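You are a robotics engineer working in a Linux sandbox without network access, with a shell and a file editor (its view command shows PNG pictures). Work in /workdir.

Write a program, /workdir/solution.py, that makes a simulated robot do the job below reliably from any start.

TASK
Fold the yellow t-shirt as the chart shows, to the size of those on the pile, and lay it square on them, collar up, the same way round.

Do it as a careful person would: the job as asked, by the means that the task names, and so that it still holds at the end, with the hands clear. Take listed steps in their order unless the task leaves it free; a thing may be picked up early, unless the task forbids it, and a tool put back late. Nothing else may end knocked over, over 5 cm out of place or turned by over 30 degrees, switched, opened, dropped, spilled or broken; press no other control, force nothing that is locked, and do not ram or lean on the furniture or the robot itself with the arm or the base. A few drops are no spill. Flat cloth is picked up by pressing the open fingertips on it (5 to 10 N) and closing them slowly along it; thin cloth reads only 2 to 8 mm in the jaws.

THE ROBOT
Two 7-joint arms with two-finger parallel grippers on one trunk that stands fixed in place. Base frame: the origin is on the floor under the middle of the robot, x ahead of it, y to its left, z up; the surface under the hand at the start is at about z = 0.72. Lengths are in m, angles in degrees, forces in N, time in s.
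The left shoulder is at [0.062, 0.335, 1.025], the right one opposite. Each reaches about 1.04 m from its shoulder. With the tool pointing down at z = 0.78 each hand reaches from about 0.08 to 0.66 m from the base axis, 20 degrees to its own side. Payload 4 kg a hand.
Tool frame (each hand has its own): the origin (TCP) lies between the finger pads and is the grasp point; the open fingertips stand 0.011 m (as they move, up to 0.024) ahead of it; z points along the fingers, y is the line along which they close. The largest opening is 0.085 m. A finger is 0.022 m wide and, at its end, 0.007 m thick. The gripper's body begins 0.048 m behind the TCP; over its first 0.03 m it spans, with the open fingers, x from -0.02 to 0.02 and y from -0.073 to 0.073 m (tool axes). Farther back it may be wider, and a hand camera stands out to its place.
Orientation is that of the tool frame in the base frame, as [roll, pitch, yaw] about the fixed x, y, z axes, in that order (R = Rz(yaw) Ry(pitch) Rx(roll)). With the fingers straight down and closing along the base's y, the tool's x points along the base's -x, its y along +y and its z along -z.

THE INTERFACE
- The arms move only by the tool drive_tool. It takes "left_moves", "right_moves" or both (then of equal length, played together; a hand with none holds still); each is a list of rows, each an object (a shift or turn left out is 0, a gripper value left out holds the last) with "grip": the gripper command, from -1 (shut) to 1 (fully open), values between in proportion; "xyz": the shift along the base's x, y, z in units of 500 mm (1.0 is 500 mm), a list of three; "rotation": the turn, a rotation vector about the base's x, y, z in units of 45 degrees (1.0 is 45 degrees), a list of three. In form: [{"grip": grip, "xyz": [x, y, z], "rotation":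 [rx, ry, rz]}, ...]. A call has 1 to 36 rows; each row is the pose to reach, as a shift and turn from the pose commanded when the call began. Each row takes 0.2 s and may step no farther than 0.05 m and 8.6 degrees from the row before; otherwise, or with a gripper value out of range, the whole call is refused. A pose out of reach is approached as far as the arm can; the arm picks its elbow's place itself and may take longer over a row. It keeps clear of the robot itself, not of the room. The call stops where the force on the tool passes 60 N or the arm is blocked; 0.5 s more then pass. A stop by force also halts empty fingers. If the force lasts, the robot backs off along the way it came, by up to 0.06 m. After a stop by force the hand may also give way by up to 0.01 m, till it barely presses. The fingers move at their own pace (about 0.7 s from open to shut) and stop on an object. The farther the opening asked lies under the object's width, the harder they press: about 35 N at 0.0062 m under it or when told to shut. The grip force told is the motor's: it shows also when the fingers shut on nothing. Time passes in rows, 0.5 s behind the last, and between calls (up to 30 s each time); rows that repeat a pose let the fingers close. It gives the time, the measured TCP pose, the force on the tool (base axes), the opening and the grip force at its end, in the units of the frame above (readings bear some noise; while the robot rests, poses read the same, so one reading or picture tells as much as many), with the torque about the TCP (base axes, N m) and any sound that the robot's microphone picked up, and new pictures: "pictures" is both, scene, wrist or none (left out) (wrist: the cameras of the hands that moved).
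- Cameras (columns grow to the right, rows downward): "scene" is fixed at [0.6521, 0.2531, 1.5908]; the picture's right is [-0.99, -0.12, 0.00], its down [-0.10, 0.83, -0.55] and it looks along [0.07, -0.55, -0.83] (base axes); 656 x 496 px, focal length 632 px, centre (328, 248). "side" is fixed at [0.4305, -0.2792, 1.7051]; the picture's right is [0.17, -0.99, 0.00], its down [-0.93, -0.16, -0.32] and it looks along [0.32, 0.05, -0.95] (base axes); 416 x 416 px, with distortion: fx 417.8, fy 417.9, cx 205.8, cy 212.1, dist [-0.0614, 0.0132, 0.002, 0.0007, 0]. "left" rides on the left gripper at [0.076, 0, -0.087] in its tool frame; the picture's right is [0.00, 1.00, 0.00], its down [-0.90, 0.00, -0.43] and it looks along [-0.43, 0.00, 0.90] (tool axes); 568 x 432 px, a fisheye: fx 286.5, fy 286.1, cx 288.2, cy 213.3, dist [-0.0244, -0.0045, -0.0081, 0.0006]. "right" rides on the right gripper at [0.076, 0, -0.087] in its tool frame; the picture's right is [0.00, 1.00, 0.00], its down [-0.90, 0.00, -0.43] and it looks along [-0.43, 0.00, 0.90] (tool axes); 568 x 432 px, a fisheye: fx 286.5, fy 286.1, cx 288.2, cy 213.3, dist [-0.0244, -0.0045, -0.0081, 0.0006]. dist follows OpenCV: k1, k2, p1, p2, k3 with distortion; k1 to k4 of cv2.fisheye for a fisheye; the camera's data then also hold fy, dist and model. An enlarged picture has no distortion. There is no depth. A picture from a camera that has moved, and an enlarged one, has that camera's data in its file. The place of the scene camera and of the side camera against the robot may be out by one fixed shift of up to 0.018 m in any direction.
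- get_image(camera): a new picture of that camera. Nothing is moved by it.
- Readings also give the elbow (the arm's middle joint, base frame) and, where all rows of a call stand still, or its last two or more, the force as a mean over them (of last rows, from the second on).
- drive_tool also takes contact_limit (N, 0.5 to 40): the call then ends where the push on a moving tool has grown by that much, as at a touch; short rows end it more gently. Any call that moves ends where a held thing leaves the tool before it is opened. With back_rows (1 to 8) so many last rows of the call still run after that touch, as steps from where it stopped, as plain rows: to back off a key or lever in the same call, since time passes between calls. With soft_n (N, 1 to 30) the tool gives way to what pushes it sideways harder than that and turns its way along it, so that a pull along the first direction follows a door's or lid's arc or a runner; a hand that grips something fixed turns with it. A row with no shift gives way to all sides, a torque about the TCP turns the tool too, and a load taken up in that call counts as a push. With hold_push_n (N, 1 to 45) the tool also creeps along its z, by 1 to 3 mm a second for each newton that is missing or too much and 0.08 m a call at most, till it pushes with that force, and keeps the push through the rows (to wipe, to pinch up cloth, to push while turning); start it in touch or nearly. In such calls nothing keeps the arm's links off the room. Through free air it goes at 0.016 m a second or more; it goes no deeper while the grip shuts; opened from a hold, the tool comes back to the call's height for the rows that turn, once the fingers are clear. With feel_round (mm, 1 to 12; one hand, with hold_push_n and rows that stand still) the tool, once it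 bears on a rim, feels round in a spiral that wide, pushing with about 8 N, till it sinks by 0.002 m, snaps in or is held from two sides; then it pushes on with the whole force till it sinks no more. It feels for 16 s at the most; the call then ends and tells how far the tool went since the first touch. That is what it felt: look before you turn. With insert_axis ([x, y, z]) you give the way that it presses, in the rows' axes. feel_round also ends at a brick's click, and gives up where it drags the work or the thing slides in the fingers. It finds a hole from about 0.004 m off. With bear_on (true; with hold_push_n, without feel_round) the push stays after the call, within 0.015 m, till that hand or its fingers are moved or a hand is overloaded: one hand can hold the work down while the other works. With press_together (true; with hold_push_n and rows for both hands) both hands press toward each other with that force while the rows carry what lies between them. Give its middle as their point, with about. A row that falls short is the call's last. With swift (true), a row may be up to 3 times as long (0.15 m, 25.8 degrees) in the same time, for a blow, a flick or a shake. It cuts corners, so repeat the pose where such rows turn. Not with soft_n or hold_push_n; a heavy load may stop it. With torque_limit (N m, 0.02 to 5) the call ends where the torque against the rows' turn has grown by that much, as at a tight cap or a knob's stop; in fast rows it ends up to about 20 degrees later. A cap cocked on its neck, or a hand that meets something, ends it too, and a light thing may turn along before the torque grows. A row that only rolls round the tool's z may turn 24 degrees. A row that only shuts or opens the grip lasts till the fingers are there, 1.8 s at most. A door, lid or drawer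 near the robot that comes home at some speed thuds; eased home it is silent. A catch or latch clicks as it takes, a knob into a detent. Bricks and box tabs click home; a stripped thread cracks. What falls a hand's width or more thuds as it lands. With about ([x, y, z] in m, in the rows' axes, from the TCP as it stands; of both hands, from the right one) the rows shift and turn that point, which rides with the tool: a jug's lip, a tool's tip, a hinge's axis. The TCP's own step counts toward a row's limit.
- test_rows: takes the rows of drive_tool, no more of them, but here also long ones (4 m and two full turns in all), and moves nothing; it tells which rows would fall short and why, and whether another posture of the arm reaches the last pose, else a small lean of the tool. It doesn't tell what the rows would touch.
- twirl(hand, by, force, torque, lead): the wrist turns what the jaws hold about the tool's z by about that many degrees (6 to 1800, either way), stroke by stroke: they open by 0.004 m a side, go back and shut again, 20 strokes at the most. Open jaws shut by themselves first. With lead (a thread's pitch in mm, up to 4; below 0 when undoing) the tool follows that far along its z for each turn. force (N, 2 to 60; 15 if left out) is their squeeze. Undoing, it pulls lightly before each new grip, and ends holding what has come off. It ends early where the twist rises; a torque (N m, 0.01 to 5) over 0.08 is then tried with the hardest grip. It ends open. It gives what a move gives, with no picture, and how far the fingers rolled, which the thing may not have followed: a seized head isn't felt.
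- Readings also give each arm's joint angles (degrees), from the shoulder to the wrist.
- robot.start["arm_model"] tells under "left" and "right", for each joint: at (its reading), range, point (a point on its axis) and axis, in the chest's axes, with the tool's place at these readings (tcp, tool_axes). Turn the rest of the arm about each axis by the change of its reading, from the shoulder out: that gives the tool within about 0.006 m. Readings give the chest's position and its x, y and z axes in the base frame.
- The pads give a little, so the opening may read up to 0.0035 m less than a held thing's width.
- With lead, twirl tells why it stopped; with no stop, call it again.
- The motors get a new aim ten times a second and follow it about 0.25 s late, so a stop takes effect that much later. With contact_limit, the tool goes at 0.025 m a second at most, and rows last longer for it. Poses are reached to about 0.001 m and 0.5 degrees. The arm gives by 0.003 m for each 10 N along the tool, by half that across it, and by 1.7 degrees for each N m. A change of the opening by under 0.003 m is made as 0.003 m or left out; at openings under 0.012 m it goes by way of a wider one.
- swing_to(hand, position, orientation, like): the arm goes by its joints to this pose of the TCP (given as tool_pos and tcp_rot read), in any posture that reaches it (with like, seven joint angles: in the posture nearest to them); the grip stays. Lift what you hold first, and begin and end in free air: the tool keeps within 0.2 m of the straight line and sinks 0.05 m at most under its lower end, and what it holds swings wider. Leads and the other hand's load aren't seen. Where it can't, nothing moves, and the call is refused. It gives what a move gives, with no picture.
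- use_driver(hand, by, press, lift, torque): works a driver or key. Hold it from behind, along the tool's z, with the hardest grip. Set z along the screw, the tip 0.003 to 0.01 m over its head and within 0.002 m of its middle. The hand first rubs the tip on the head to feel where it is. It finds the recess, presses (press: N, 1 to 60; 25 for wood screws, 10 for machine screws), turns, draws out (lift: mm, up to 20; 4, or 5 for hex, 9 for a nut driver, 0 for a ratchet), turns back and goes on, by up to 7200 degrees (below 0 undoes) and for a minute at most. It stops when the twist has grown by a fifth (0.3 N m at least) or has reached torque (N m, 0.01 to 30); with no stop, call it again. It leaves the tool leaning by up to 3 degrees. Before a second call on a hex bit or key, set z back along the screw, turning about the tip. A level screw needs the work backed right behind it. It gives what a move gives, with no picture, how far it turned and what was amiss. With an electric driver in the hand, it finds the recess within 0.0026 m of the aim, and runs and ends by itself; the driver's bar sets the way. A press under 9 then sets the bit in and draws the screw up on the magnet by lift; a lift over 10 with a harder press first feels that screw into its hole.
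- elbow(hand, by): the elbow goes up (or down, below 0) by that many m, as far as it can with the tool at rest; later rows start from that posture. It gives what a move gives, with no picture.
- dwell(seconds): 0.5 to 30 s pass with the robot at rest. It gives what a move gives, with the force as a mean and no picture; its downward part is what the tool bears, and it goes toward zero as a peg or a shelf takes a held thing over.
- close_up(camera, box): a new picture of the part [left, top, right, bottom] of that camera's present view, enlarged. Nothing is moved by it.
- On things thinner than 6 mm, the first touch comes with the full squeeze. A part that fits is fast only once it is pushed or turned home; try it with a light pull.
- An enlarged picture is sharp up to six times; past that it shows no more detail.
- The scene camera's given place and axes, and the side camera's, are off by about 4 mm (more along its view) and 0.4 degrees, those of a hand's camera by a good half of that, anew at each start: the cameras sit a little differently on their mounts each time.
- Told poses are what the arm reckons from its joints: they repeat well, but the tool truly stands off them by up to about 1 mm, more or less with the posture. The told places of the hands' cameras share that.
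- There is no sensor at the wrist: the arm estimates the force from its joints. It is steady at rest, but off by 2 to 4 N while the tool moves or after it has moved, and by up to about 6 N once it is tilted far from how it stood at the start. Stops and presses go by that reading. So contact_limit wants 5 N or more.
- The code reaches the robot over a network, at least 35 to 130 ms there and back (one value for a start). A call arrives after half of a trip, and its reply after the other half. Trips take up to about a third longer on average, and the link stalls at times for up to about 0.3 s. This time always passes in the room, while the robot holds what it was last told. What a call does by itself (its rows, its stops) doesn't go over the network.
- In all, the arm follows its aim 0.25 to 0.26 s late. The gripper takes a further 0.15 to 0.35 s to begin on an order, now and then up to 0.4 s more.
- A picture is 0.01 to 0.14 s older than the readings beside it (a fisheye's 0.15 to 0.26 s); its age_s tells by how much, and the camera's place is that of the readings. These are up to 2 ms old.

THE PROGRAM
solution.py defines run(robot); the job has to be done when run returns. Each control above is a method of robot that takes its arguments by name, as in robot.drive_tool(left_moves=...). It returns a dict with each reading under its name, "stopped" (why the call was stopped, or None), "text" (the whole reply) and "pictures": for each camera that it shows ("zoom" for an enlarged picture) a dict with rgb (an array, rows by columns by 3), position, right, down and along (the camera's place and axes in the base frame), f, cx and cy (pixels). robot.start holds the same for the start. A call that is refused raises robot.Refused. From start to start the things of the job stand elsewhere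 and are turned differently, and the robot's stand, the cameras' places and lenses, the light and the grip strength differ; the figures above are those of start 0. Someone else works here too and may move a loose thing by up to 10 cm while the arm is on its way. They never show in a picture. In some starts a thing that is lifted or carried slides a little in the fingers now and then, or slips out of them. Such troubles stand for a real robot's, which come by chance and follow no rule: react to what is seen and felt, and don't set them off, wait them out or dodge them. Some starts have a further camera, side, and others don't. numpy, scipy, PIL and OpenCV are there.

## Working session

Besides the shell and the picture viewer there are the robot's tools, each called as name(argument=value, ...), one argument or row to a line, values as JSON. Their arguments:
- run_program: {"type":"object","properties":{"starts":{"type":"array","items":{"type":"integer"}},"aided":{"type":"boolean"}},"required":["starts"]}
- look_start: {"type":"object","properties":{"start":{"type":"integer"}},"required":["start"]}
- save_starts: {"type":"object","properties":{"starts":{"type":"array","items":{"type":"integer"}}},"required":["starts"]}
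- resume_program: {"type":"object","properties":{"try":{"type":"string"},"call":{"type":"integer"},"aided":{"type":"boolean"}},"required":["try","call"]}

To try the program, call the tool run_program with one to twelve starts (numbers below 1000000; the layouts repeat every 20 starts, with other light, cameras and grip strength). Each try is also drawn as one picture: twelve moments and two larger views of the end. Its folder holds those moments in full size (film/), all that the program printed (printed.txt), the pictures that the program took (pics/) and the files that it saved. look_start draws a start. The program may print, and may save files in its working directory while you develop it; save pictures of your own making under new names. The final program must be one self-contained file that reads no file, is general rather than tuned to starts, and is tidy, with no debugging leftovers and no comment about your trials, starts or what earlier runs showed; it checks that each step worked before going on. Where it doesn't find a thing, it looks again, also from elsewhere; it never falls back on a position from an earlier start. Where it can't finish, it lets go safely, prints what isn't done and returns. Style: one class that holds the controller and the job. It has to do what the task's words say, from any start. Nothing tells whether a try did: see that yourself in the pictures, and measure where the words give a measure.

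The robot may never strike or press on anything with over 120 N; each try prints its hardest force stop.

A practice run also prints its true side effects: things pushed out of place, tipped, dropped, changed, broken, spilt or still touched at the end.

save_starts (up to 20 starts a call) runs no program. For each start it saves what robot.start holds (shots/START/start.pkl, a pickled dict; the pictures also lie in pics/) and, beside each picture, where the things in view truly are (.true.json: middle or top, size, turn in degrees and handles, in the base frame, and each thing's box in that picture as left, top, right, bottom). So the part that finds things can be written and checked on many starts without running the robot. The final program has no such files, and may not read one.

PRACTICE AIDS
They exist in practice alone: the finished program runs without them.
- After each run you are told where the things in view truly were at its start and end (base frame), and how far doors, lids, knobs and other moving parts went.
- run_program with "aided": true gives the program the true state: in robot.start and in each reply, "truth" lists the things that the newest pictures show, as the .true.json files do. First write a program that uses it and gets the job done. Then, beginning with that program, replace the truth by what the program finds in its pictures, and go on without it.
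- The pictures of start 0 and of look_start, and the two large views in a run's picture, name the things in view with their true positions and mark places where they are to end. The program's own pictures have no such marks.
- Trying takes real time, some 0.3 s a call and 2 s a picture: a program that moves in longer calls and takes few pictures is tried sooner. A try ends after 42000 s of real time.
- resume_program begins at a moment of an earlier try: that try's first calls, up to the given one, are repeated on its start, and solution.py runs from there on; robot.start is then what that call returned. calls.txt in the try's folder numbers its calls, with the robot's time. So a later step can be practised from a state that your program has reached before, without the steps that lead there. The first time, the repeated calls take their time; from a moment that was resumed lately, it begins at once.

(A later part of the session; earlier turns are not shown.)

View /workdir/pics/m_scene0.png

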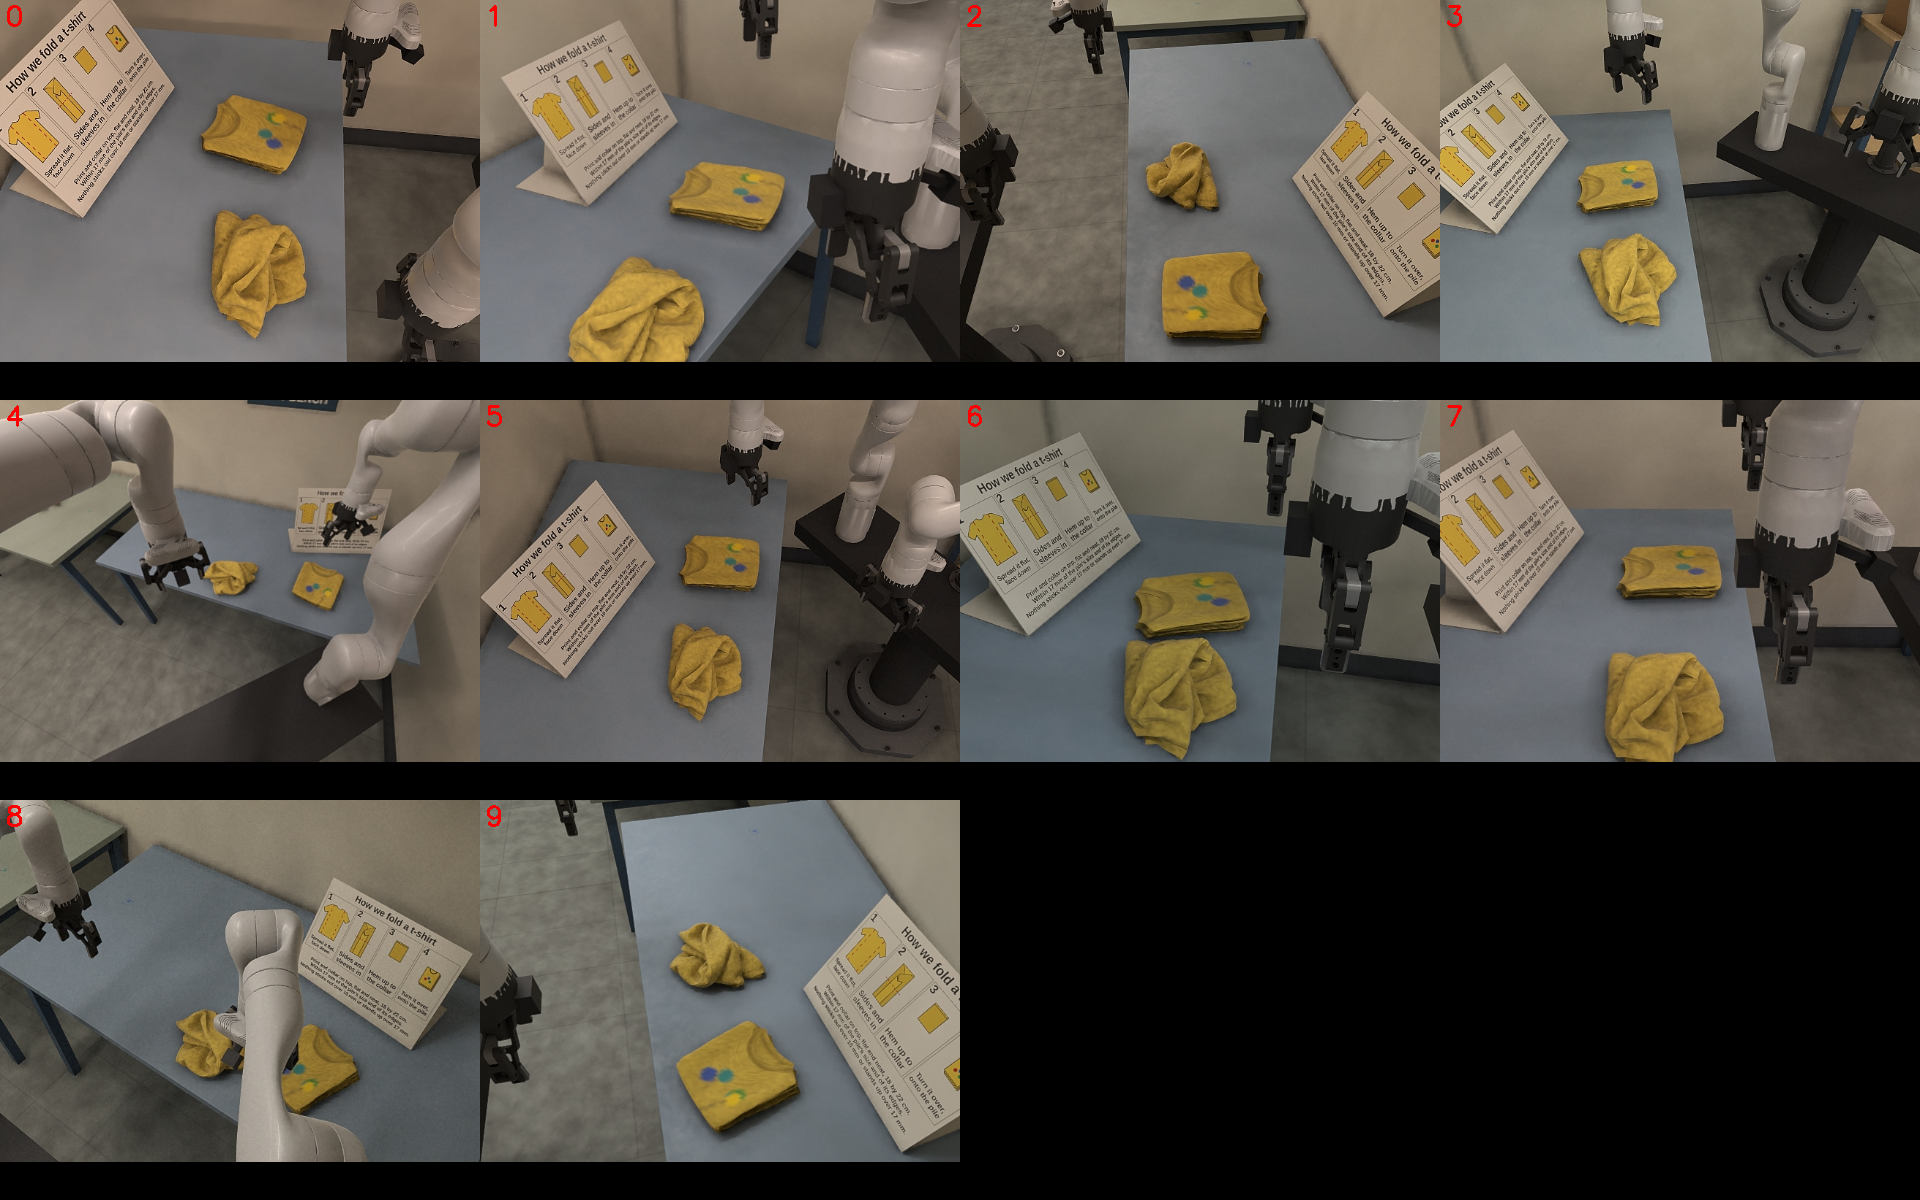

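View /workdir/pics/m_scene1.png

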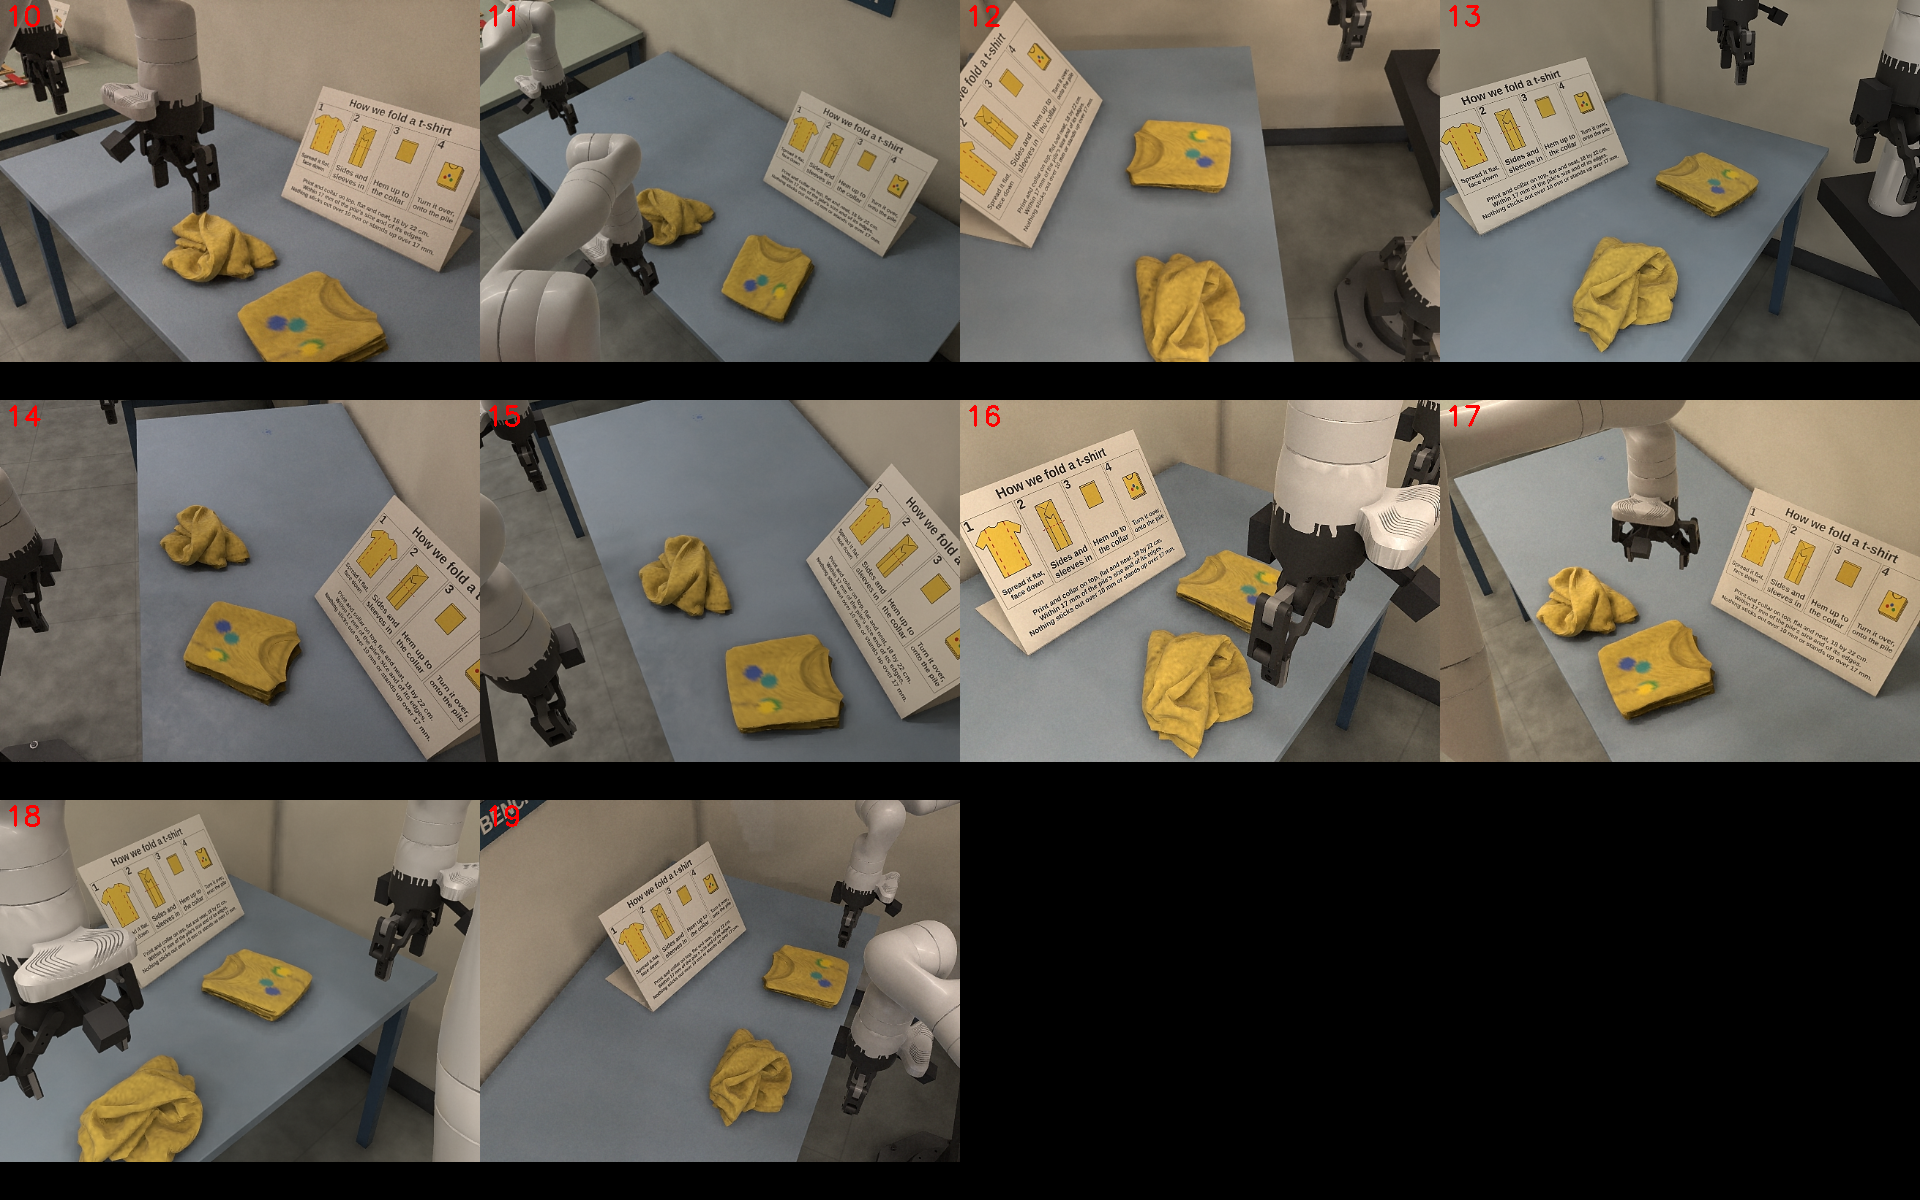

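View /workdir/pics/m_side0.png

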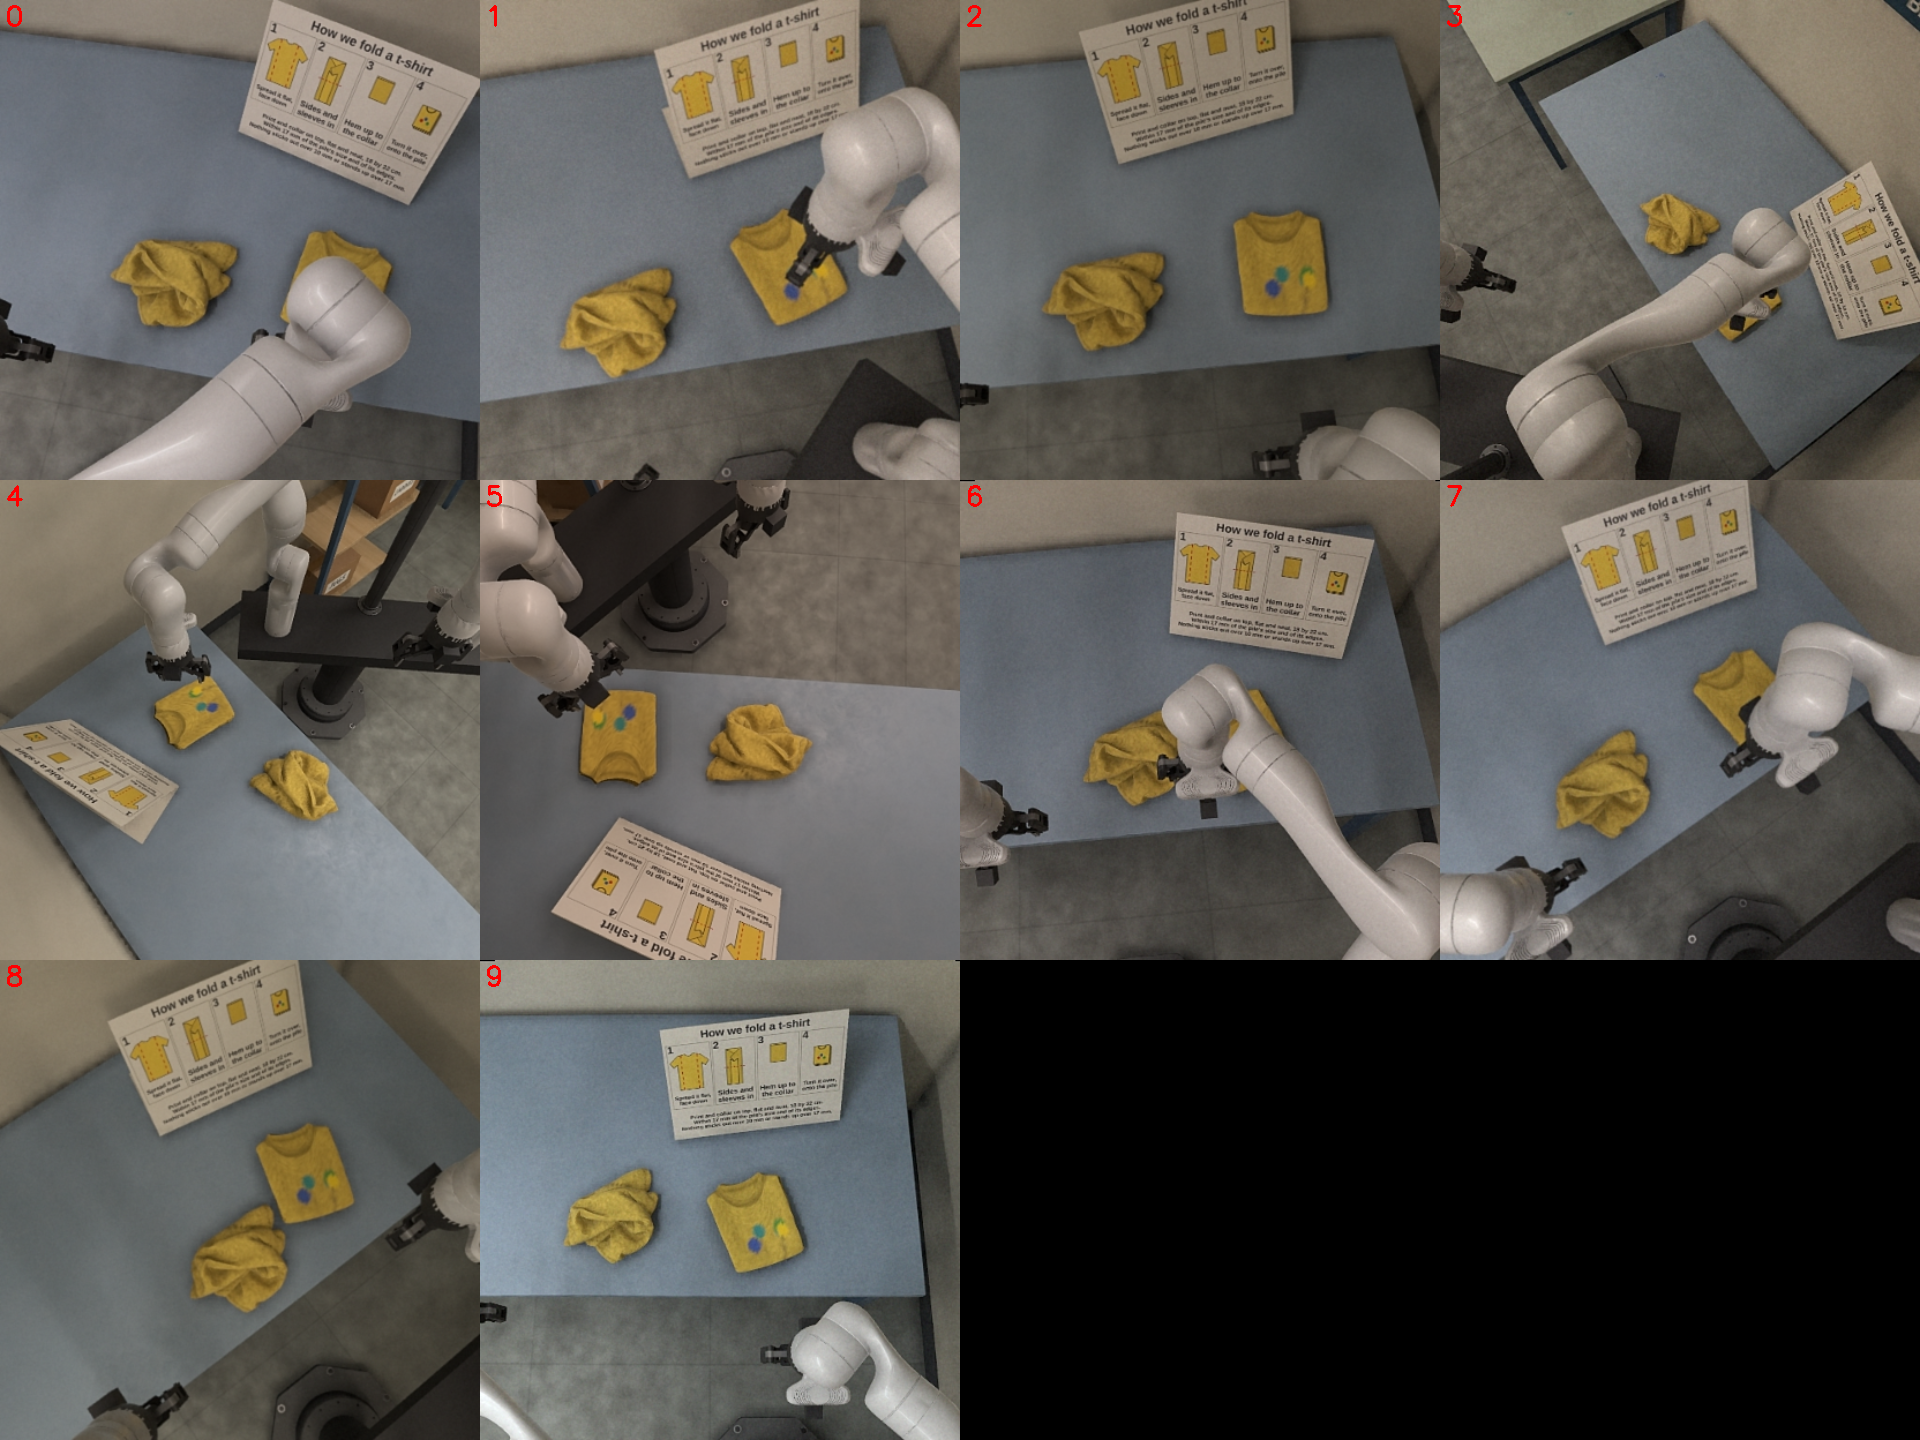

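```bash
cd /workdir; python3 - <<'E'
import json,pickle,glob,numpy as np
for s in range(20):
    d=pickle.load(open(f'shots/{s}/start.pkl','rb'))
    th={}
    for f in glob.glob(f'shots/{s}/pics/*.true.json'):
        for t in json.load(open(f))['things']:
            t.pop('box'); th[(t['name'],tuple(t['centre']))]=t
    print('---',s,'L',d['left_tool_pos'],'R',d['right_tool_pos'],'chest',d['chest position'],'scene',d['pictures']['scene']['position'],d['pictures']['scene']['along'],d['pictures']['scene']['f'],'side',d['pictures']['side']['position'])
    for t in th.values():
        if 'size' in t: print('   ',t['name'],t['centre'],t['size'],t['yaw'],t['foot_top_z'])
        else: print('   ',t['name'],t['centre'],t.get('lies_open'),t['top_z'])
E
```

```text
--- 0 L [0.4557, 0.0553, 0.9758] R [0.5175, -0.3621, 0.9832] chest [-0.0001, 0.0001, 1.0248] scene [0.6521 0.2531 1.5908] [ 0.0651 -0.5501 -0.8326] 631.9 side [ 0.4305 -0.2792  1.7051]
    yellow t-shirt [0.665, -0.122, 0.746] 0.24 0.793
    folded yellow t-shirt [0.693, -0.445, 0.751] [0.189, 0.229, 0.021] -105.0 [0.741, 0.762]
    folded yellow t-shirt [0.701, -0.457, 0.73] [0.189, 0.229, 0.021] -107.0 [0.718, 0.742]
--- 1 L [0.375, -0.0263, 0.9792] R [0.3641, -0.4748, 1.0785] chest [-0.0002, 0.0001, 1.0248] scene [0.5793 0.3185 1.352 ] [-0.1604 -0.8195 -0.5502] 681.4 side [ 0.3594 -0.224   1.7764]
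    yellow t-shirt [0.603, -0.242, 0.746] 0.24 0.793
    folded yellow t-shirt [0.4, -0.53, 0.751] [0.189, 0.229, 0.021] -118.0 [0.741, 0.762]
    folded yellow t-shirt [0.409, -0.539, 0.73] [0.189, 0.229, 0.021] -121.0 [0.718, 0.742]
--- 2 L [0.4918, 0.5154, 0.9902] R [0.3759, 0.0209, 1.0513] chest [0.0002, -0.0001, 1.0248] scene [ 0.6629 -0.4134  1.567 ] [ 0.066   0.6477 -0.759 ] 535.4 side [0.4342 0.1603 1.7814]
    yellow t-shirt [0.688, 0.31, 0.746] 0.24 0.793
--- 3 L [0.3759, 0.0089, 1.039] R [0.474, -0.5181, 1.0361] chest [-0.0001, 0.0001, 1.0247] scene [1.0122 0.0615 1.4695] [-0.5744 -0.465  -0.6736] 505.1 side [ 0.3031 -0.4255  1.8039]
    yellow t-shirt [0.713, -0.34, 0.746] 0.24 0.793
    folded yellow t-shirt [0.521, -0.565, 0.751] [0.189, 0.229, 0.021] -130.0 [0.741, 0.762]
    folded yellow t-shirt [0.527, -0.577, 0.73] [0.189, 0.229, 0.021] -133.0 [0.718, 0.742]
--- 4 L [0.3733, -0.0447, 1.0773] R [0.4038, -0.5854, 0.9888] chest [0.0001, -0.0, 1.0247] scene [ 0.0239 -0.0364  1.4852] [ 0.5688 -0.2592 -0.7806] 291.4 side [ 0.784  -0.4249  1.7486]
    yellow t-shirt [0.606, -0.263, 0.746] 0.24 0.793
    folded yellow t-shirt [0.401, -0.587, 0.751] [0.189, 0.229, 0.021] -145.0 [0.741, 0.762]
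    folded yellow t-shirt [0.397, -0.603, 0.73] [0.189, 0.229, 0.021] -147.0 [0.718, 0.742]
    folding chart [0.623, -0.838, 0.853] [0.42, 0.193, 0.265] -117.0 [0.72, 0.985]
--- 5 L [0.3765, -0.0035, 0.9928] R [0.4292, -0.4099, 1.0621] chest [-0.0002, -0.0002, 1.0248] scene [0.9848 0.2476 1.8896] [-0.353  -0.4745 -0.8064] 681.4 side [ 0.6657 -0.3483  1.7507]
    yellow t-shirt [0.684, -0.244, 0.746] 0.24 0.793
    folded yellow t-shirt [0.451, -0.47, 0.751] [0.189, 0.229, 0.021] -133.0 [0.741, 0.762]
    folded yellow t-shirt [0.455, -0.482, 0.73] [0.189, 0.229, 0.021] -135.0 [0.718, 0.742]Traceback (most recent call last):
  File "<stdin>", line 7, in <module>
KeyError: 'box'
```

```bash
cd /workdir; python3 - <<'E'
import json,pickle,glob,numpy as np
for s in range(20):
    d=pickle.load(open(f'shots/{s}/start.pkl','rb'))
    th={}
    for f in glob.glob(f'shots/{s}/pics/*.true.json'):
        for t in json.load(open(f))['things']:
            t.pop('box',0); th[(t['name'],tuple(t['centre']))]=t
    print('---',s,'L',d['left_tool_pos'],'R',d['right_tool_pos'],'scene',d['pictures']['scene']['position'],d['pictures']['scene']['f'])
    for t in th.values():
        if 'size' in t:
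            if t['centre'][2]>0.74: print('   ',t['name'],t['centre'],t['size'],t['yaw'])
        else:
            c=np.array(t['centre']); n=np.array(t['neck'])-c
            print('   ',t['name'],t['centre'],t.get('lies_open'),t['top_z'],'neckdir',round(np.degrees(np.arctan2(n[1],n[0]))), round(np.hypot(*n[:2]),3))
E
python3 - <<'E'
import cv2
im=cv2.imread('/workdir/shots/16/pics/000_scene.png')[30:360,0:330]
cv2.imwrite('/workdir/pics/chart.png',cv2.resize(im,None,fx=3,fy=3,interpolation=cv2.INTER_CUBIC))
E
```

```text
--- 0 L [0.4557, 0.0553, 0.9758] R [0.5175, -0.3621, 0.9832] scene [0.6521 0.2531 1.5908] 631.9
    yellow t-shirt [0.665, -0.122, 0.746] 0.24 0.793 neckdir 82 0.115
    folded yellow t-shirt [0.693, -0.445, 0.751] [0.189, 0.229, 0.021] -105.0
--- 1 L [0.375, -0.0263, 0.9792] R [0.3641, -0.4748, 1.0785] scene [0.5793 0.3185 1.352 ] 681.4
    yellow t-shirt [0.603, -0.242, 0.746] 0.24 0.793 neckdir 43 0.115
    folded yellow t-shirt [0.4, -0.53, 0.751] [0.189, 0.229, 0.021] -118.0
--- 2 L [0.4918, 0.5154, 0.9902] R [0.3759, 0.0209, 1.0513] scene [ 0.6629 -0.4134  1.567 ] 535.4
    yellow t-shirt [0.688, 0.31, 0.746] 0.24 0.793 neckdir 80 0.115
--- 3 L [0.3759, 0.0089, 1.039] R [0.474, -0.5181, 1.0361] scene [1.0122 0.0615 1.4695] 505.1
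    yellow t-shirt [0.713, -0.34, 0.746] 0.24 0.793 neckdir 57 0.116
    folded yellow t-shirt [0.521, -0.565, 0.751] [0.189, 0.229, 0.021] -130.0
--- 4 L [0.3733, -0.0447, 1.0773] R [0.4038, -0.5854, 0.9888] scene [ 0.0239 -0.0364  1.4852] 291.4
    yellow t-shirt [0.606, -0.263, 0.746] 0.24 0.793 neckdir 47 0.115
    folded yellow t-shirt [0.401, -0.587, 0.751] [0.189, 0.229, 0.021] -145.0
    folding chart [0.623, -0.838, 0.853] [0.42, 0.193, 0.265] -117.0
--- 5 L [0.3765, -0.0035, 0.9928] R [0.4292, -0.4099, 1.0621] scene [0.9848 0.2476 1.8896] 681.4
    yellow t-shirt [0.684, -0.244, 0.746] 0.24 0.793 neckdir 38 0.115
    folded yellow t-shirt [0.451, -0.47, 0.751] [0.189, 0.229, 0.021] -133.0
--- 6 L [0.4401, 0.1314, 1.0518] R [0.5089, -0.1908, 1.041] scene [0.4955 0.5117 1.3591] 681.4
    yellow t-shirt [0.654, -0.073, 0.746] 0.24 0.793 neckdir 93 0.115
    folded yellow t-shirt [0.664, -0.294, 0.751] [0.189, 0.229, 0.021] -70.0
--- 7 L [0.5099, 0.1873, 0.9882] R [0.5002, -0.2117, 1.0242] scene [0.6162 0.5995 1.3457] 681.4
    yellow t-shirt [0.659, 0.033, 0.746] 0.24 0.793 neckdir 82 0.115
    folded yellow t-shirt [0.645, -0.344, 0.751] [0.189, 0.229, 0.021] -88.0
--- 8 L [0.4923, 0.2307, 1.0677] R [0.4762, -0.2632, 1.0732] scene [ 0.0559 -0.5211  1.8679] 681.4
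    yellow t-shirt [0.623, -0.043, 0.746] 0.24 0.793 neckdir 75 0.114
    folded yellow t-shirt [0.698, -0.276, 0.751] [0.189, 0.229, 0.021] -110.0
--- 9 L [0.4434, 0.6037, 1.054] R [0.3753, 0.0254, 1.0688] scene [ 0.5767 -0.3306  1.6016] 603.7
    yellow t-shirt [0.721, 0.411, 0.746] 0.24 0.793 neckdir 105 0.115
--- 10 L [0.4998, 0.2124, 1.0507] R [0.5033, -0.2052, 1.0366] scene [ 0.2139 -0.6391  1.3818] 620.3
    yellow t-shirt [0.685, -0.051, 0.746] 0.24 0.793 neckdir 80 0.115
    folded yellow t-shirt [0.672, -0.328, 0.751] [0.189, 0.229, 0.021] -102.0
--- 11 L [0.5508, 0.5124, 0.9761] R [0.3741, -0.0385, 1.0347] scene [ 0.1299 -0.5337  1.8585] 681.4
    yellow t-shirt [0.657, 0.228, 0.746] 0.24 0.793 neckdir 98 0.115
    folded yellow t-shirt [0.713, -0.107, 0.751] [0.189, 0.229, 0.021] -71.0
--- 12 L [0.4734, 0.3754, 1.0621] R [0.4479, -0.1049, 1.0828] scene [0.6974 0.5542 1.6206] 681.4
    yellow t-shirt [0.721, 0.219, 0.746] 0.24 0.793 neckdir 86 0.115
    folded yellow t-shirt [0.724, -0.128, 0.751] [0.189, 0.229, 0.021] -97.0
--- 13 L [0.3756, -0.0204, 1.0721] R [0.4292, -0.4344, 1.0578] scene [0.7173 0.3633 1.3852] 604.4
    yellow t-shirt [0.693, -0.232, 0.746] 0.24 0.793 neckdir 52 0.115
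    folded yellow t-shirt [0.453, -0.515, 0.751] [0.189, 0.229, 0.021] -146.0
--- 14 L [0.4782, 0.5471, 1.0479] R [0.375, 0.0314, 1.0087] scene [ 0.6185 -0.4472  1.5822] 612.2
    yellow t-shirt [0.652, 0.41, 0.746] 0.24 0.793 neckdir 99 0.116
    folded yellow t-shirt [0.703, 0.064, 0.751] [0.189, 0.229, 0.021] -121.0
--- 15 L [0.42, 0.5882, 0.9815] R [0.3718, 0.0575, 1.067] scene [ 0.4765 -0.2083  1.6187] 612.2
    yellow t-shirt [0.653, 0.385, 0.746] 0.24 0.793 neckdir 71 0.115
--- 16 L [0.4365, 0.4828, 1.0738] R [0.4538, 0.074, 1.0341] scene [0.3131 0.7822 1.4049] 681.4
    yellow t-shirt [0.67, 0.355, 0.746] 0.24 0.793 neckdir 114 0.115
    folded yellow t-shirt [0.738, 0.114, 0.751] [0.189, 0.229, 0.021] -89.0
--- 17 L [0.3765, 0.0014, 0.9778] R [0.5318, -0.4283, 1.0383] scene [-0.0389 -0.5907  1.6261] 650.1
    yellow t-shirt [0.638, -0.212, 0.746] 0.24 0.793 neckdir 44 0.115
    folded yellow t-shirt [0.499, -0.426, 0.751] [0.189, 0.229, 0.021] -144.0
    folding chart [0.708, -0.741, 0.853] [0.42, 0.193, 0.265] -115.0
--- 18 L [0.4509, 0.4393, 1.0853] R [0.3751, -0.0329, 1.0189] scene [0.0958 0.5592 1.4555] 681.4
    yellow t-shirt [0.61, 0.299, 0.746] 0.24 0.793 neckdir 82 0.115
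--- 19 L [0.4232, 0.3421, 1.0642] R [0.534, -0.0992, 0.9934] scene [0.4716 0.8127 1.8077] 681.4
    yellow t-shirt [0.653, 0.205, 0.746] 0.24 0.793 neckdir 75 0.115
    folded yellow t-shirt [0.621, -0.153, 0.751] [0.189, 0.229, 0.021] -87.0
```

View /workdir/pics/chart.png

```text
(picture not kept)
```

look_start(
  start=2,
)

```text
clock: 0.0
left_tool_pos: [0.4918, 0.5154, 0.9902]
left_tcp_rot: [-180.0, 0.0, 180.0]
left_ft_force: [0.0, 0.0, 0.0]
left_ft_torque: [0.0, 0.0, 0.0]
left_grip_width: 0.0853
left_gripper_force: 0.1
left_joint angles: [1.7, 27.3, 38.8, 86.6, -17.5, 72.3, -140.6]
left_elbow: [0.2561, 0.331, 1.3969]
right_tool_pos: [0.3759, 0.0209, 1.0513]
right_tcp_rot: [180.0, 0.0, -180.0]
right_ft_force: [0.0, 0.0, 0.0]
right_ft_torque: [0.0, 0.0, 0.0]
right_grip_width: 0.0853
right_gripper_force: 0.0
right_joint angles: [50.4, 22.6, 4.0, 77.0, -1.5, 80.5, 133.5]
right_elbow: [0.167, -0.2089, 1.413]
chest position: [0.0002, -0.0001, 1.0248]
chest axes: [[1.0, 0.0, 0.0], [0.0, 1.0, 0.0], [0.0, 0.0, 1.0]]
pictures: runs/002_start2/pics/000_scene.png, runs/002_start2/pics/000_right.png, runs/002_start2/pics/000_left.png, runs/002_start2/pics/000_side.png
```

```bash
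cd /workdir; ls . runs runs/*; python3 - <<'E'
import pickle,numpy as np,cv2
def proj(p,P):
    d=P-p['position']; x=d@p['right']; y=d@p['down']; z=d@p['along']
    fy=p.get('fy',p['f'])
    if p.get('model')=='fisheye':
        r=np.hypot(x,y); th=np.arctan2(r,z); k=p['dist']
        td=th*(1+k[0]*th**2+k[1]*th**4+k[2]*th**6+k[3]*th**8); s=td/np.maximum(r,1e-9)
        return p['cx']+p['f']*x*s,p['cy']+fy*y*s,th<1.2
    a=x/z;b=y/z;r2=a*a+b*b
    if 'dist' in p:
        k=p['dist']; q=1+k[0]*r2+k[1]*r2**2+k[4]*r2**3
        a,b=a*q+2*k[2]*a*b+k[3]*(r2+2*a*a),b*q+k[2]*(r2+2*b*b)+2*k[3]*a*b
    return p['cx']+p['f']*a,p['cy']+fy*b,(z>0.05)&(r2<1.5)
res=0.005
xs=np.arange(1.6,-0.2,-res); ys=np.arange(1.3,-1.3,-res)
X,Y=np.meshgrid(xs,ys,indexing='ij'); P=np.stack([X,Y,np.full_like(X,0.72)],-1)
ims=[]
for s in range(20):
    d=pickle.load(open(f'shots/{s}/start.pkl','rb'))
    out=np.zeros(X.shape+(3,),np.uint8)
    for c in ['right','left','scene','side']:
        p=d['pictures'][c]; u,v,ok=proj(p,P); h,w=p['rgb'].shape[:2]
        ok&=(u>0)&(u<w-1)&(v>0)&(v<h-1)
        im=cv2.remap(p['rgb'],u.astype('f4'),v.astype('f4'),cv2.INTER_LINEAR)
        f=im.astype(int); blue=(f[...,2]>f[...,0]+3); yel=f[...,0]>f[...,2]*1.8+10
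        g=out.astype(int); had=(g[...,2]>g[...,0]+3)|(g[...,0]>g[...,2]*1.8+10)
        m=ok&(blue|yel|~had)
        out[m]=im[m]
    out=out[...,::-1].copy()
    px=lambda x,y:(int((1.3-y)/res),int((1.6-x)/res))
    for sy in (0.335,-0.335):
        cv2.circle(out,px(0.06,sy),4,(0,0,255),-1); cv2.circle(out,px(0.06,sy),int(0.70/res),(0,0,255),1)
    cv2.putText(out,str(s),(5,25),0,0.9,(0,0,255),2); ims.append(out)
cv2.imwrite('pics/layouts.png',np.vstack([np.hstack(ims[i:i+4]) for i in range(0,20,4)]))
E
```

```text
.:
pics
runs
shots
start0

runs:
002_start2

runs/002_start2:
pics
```

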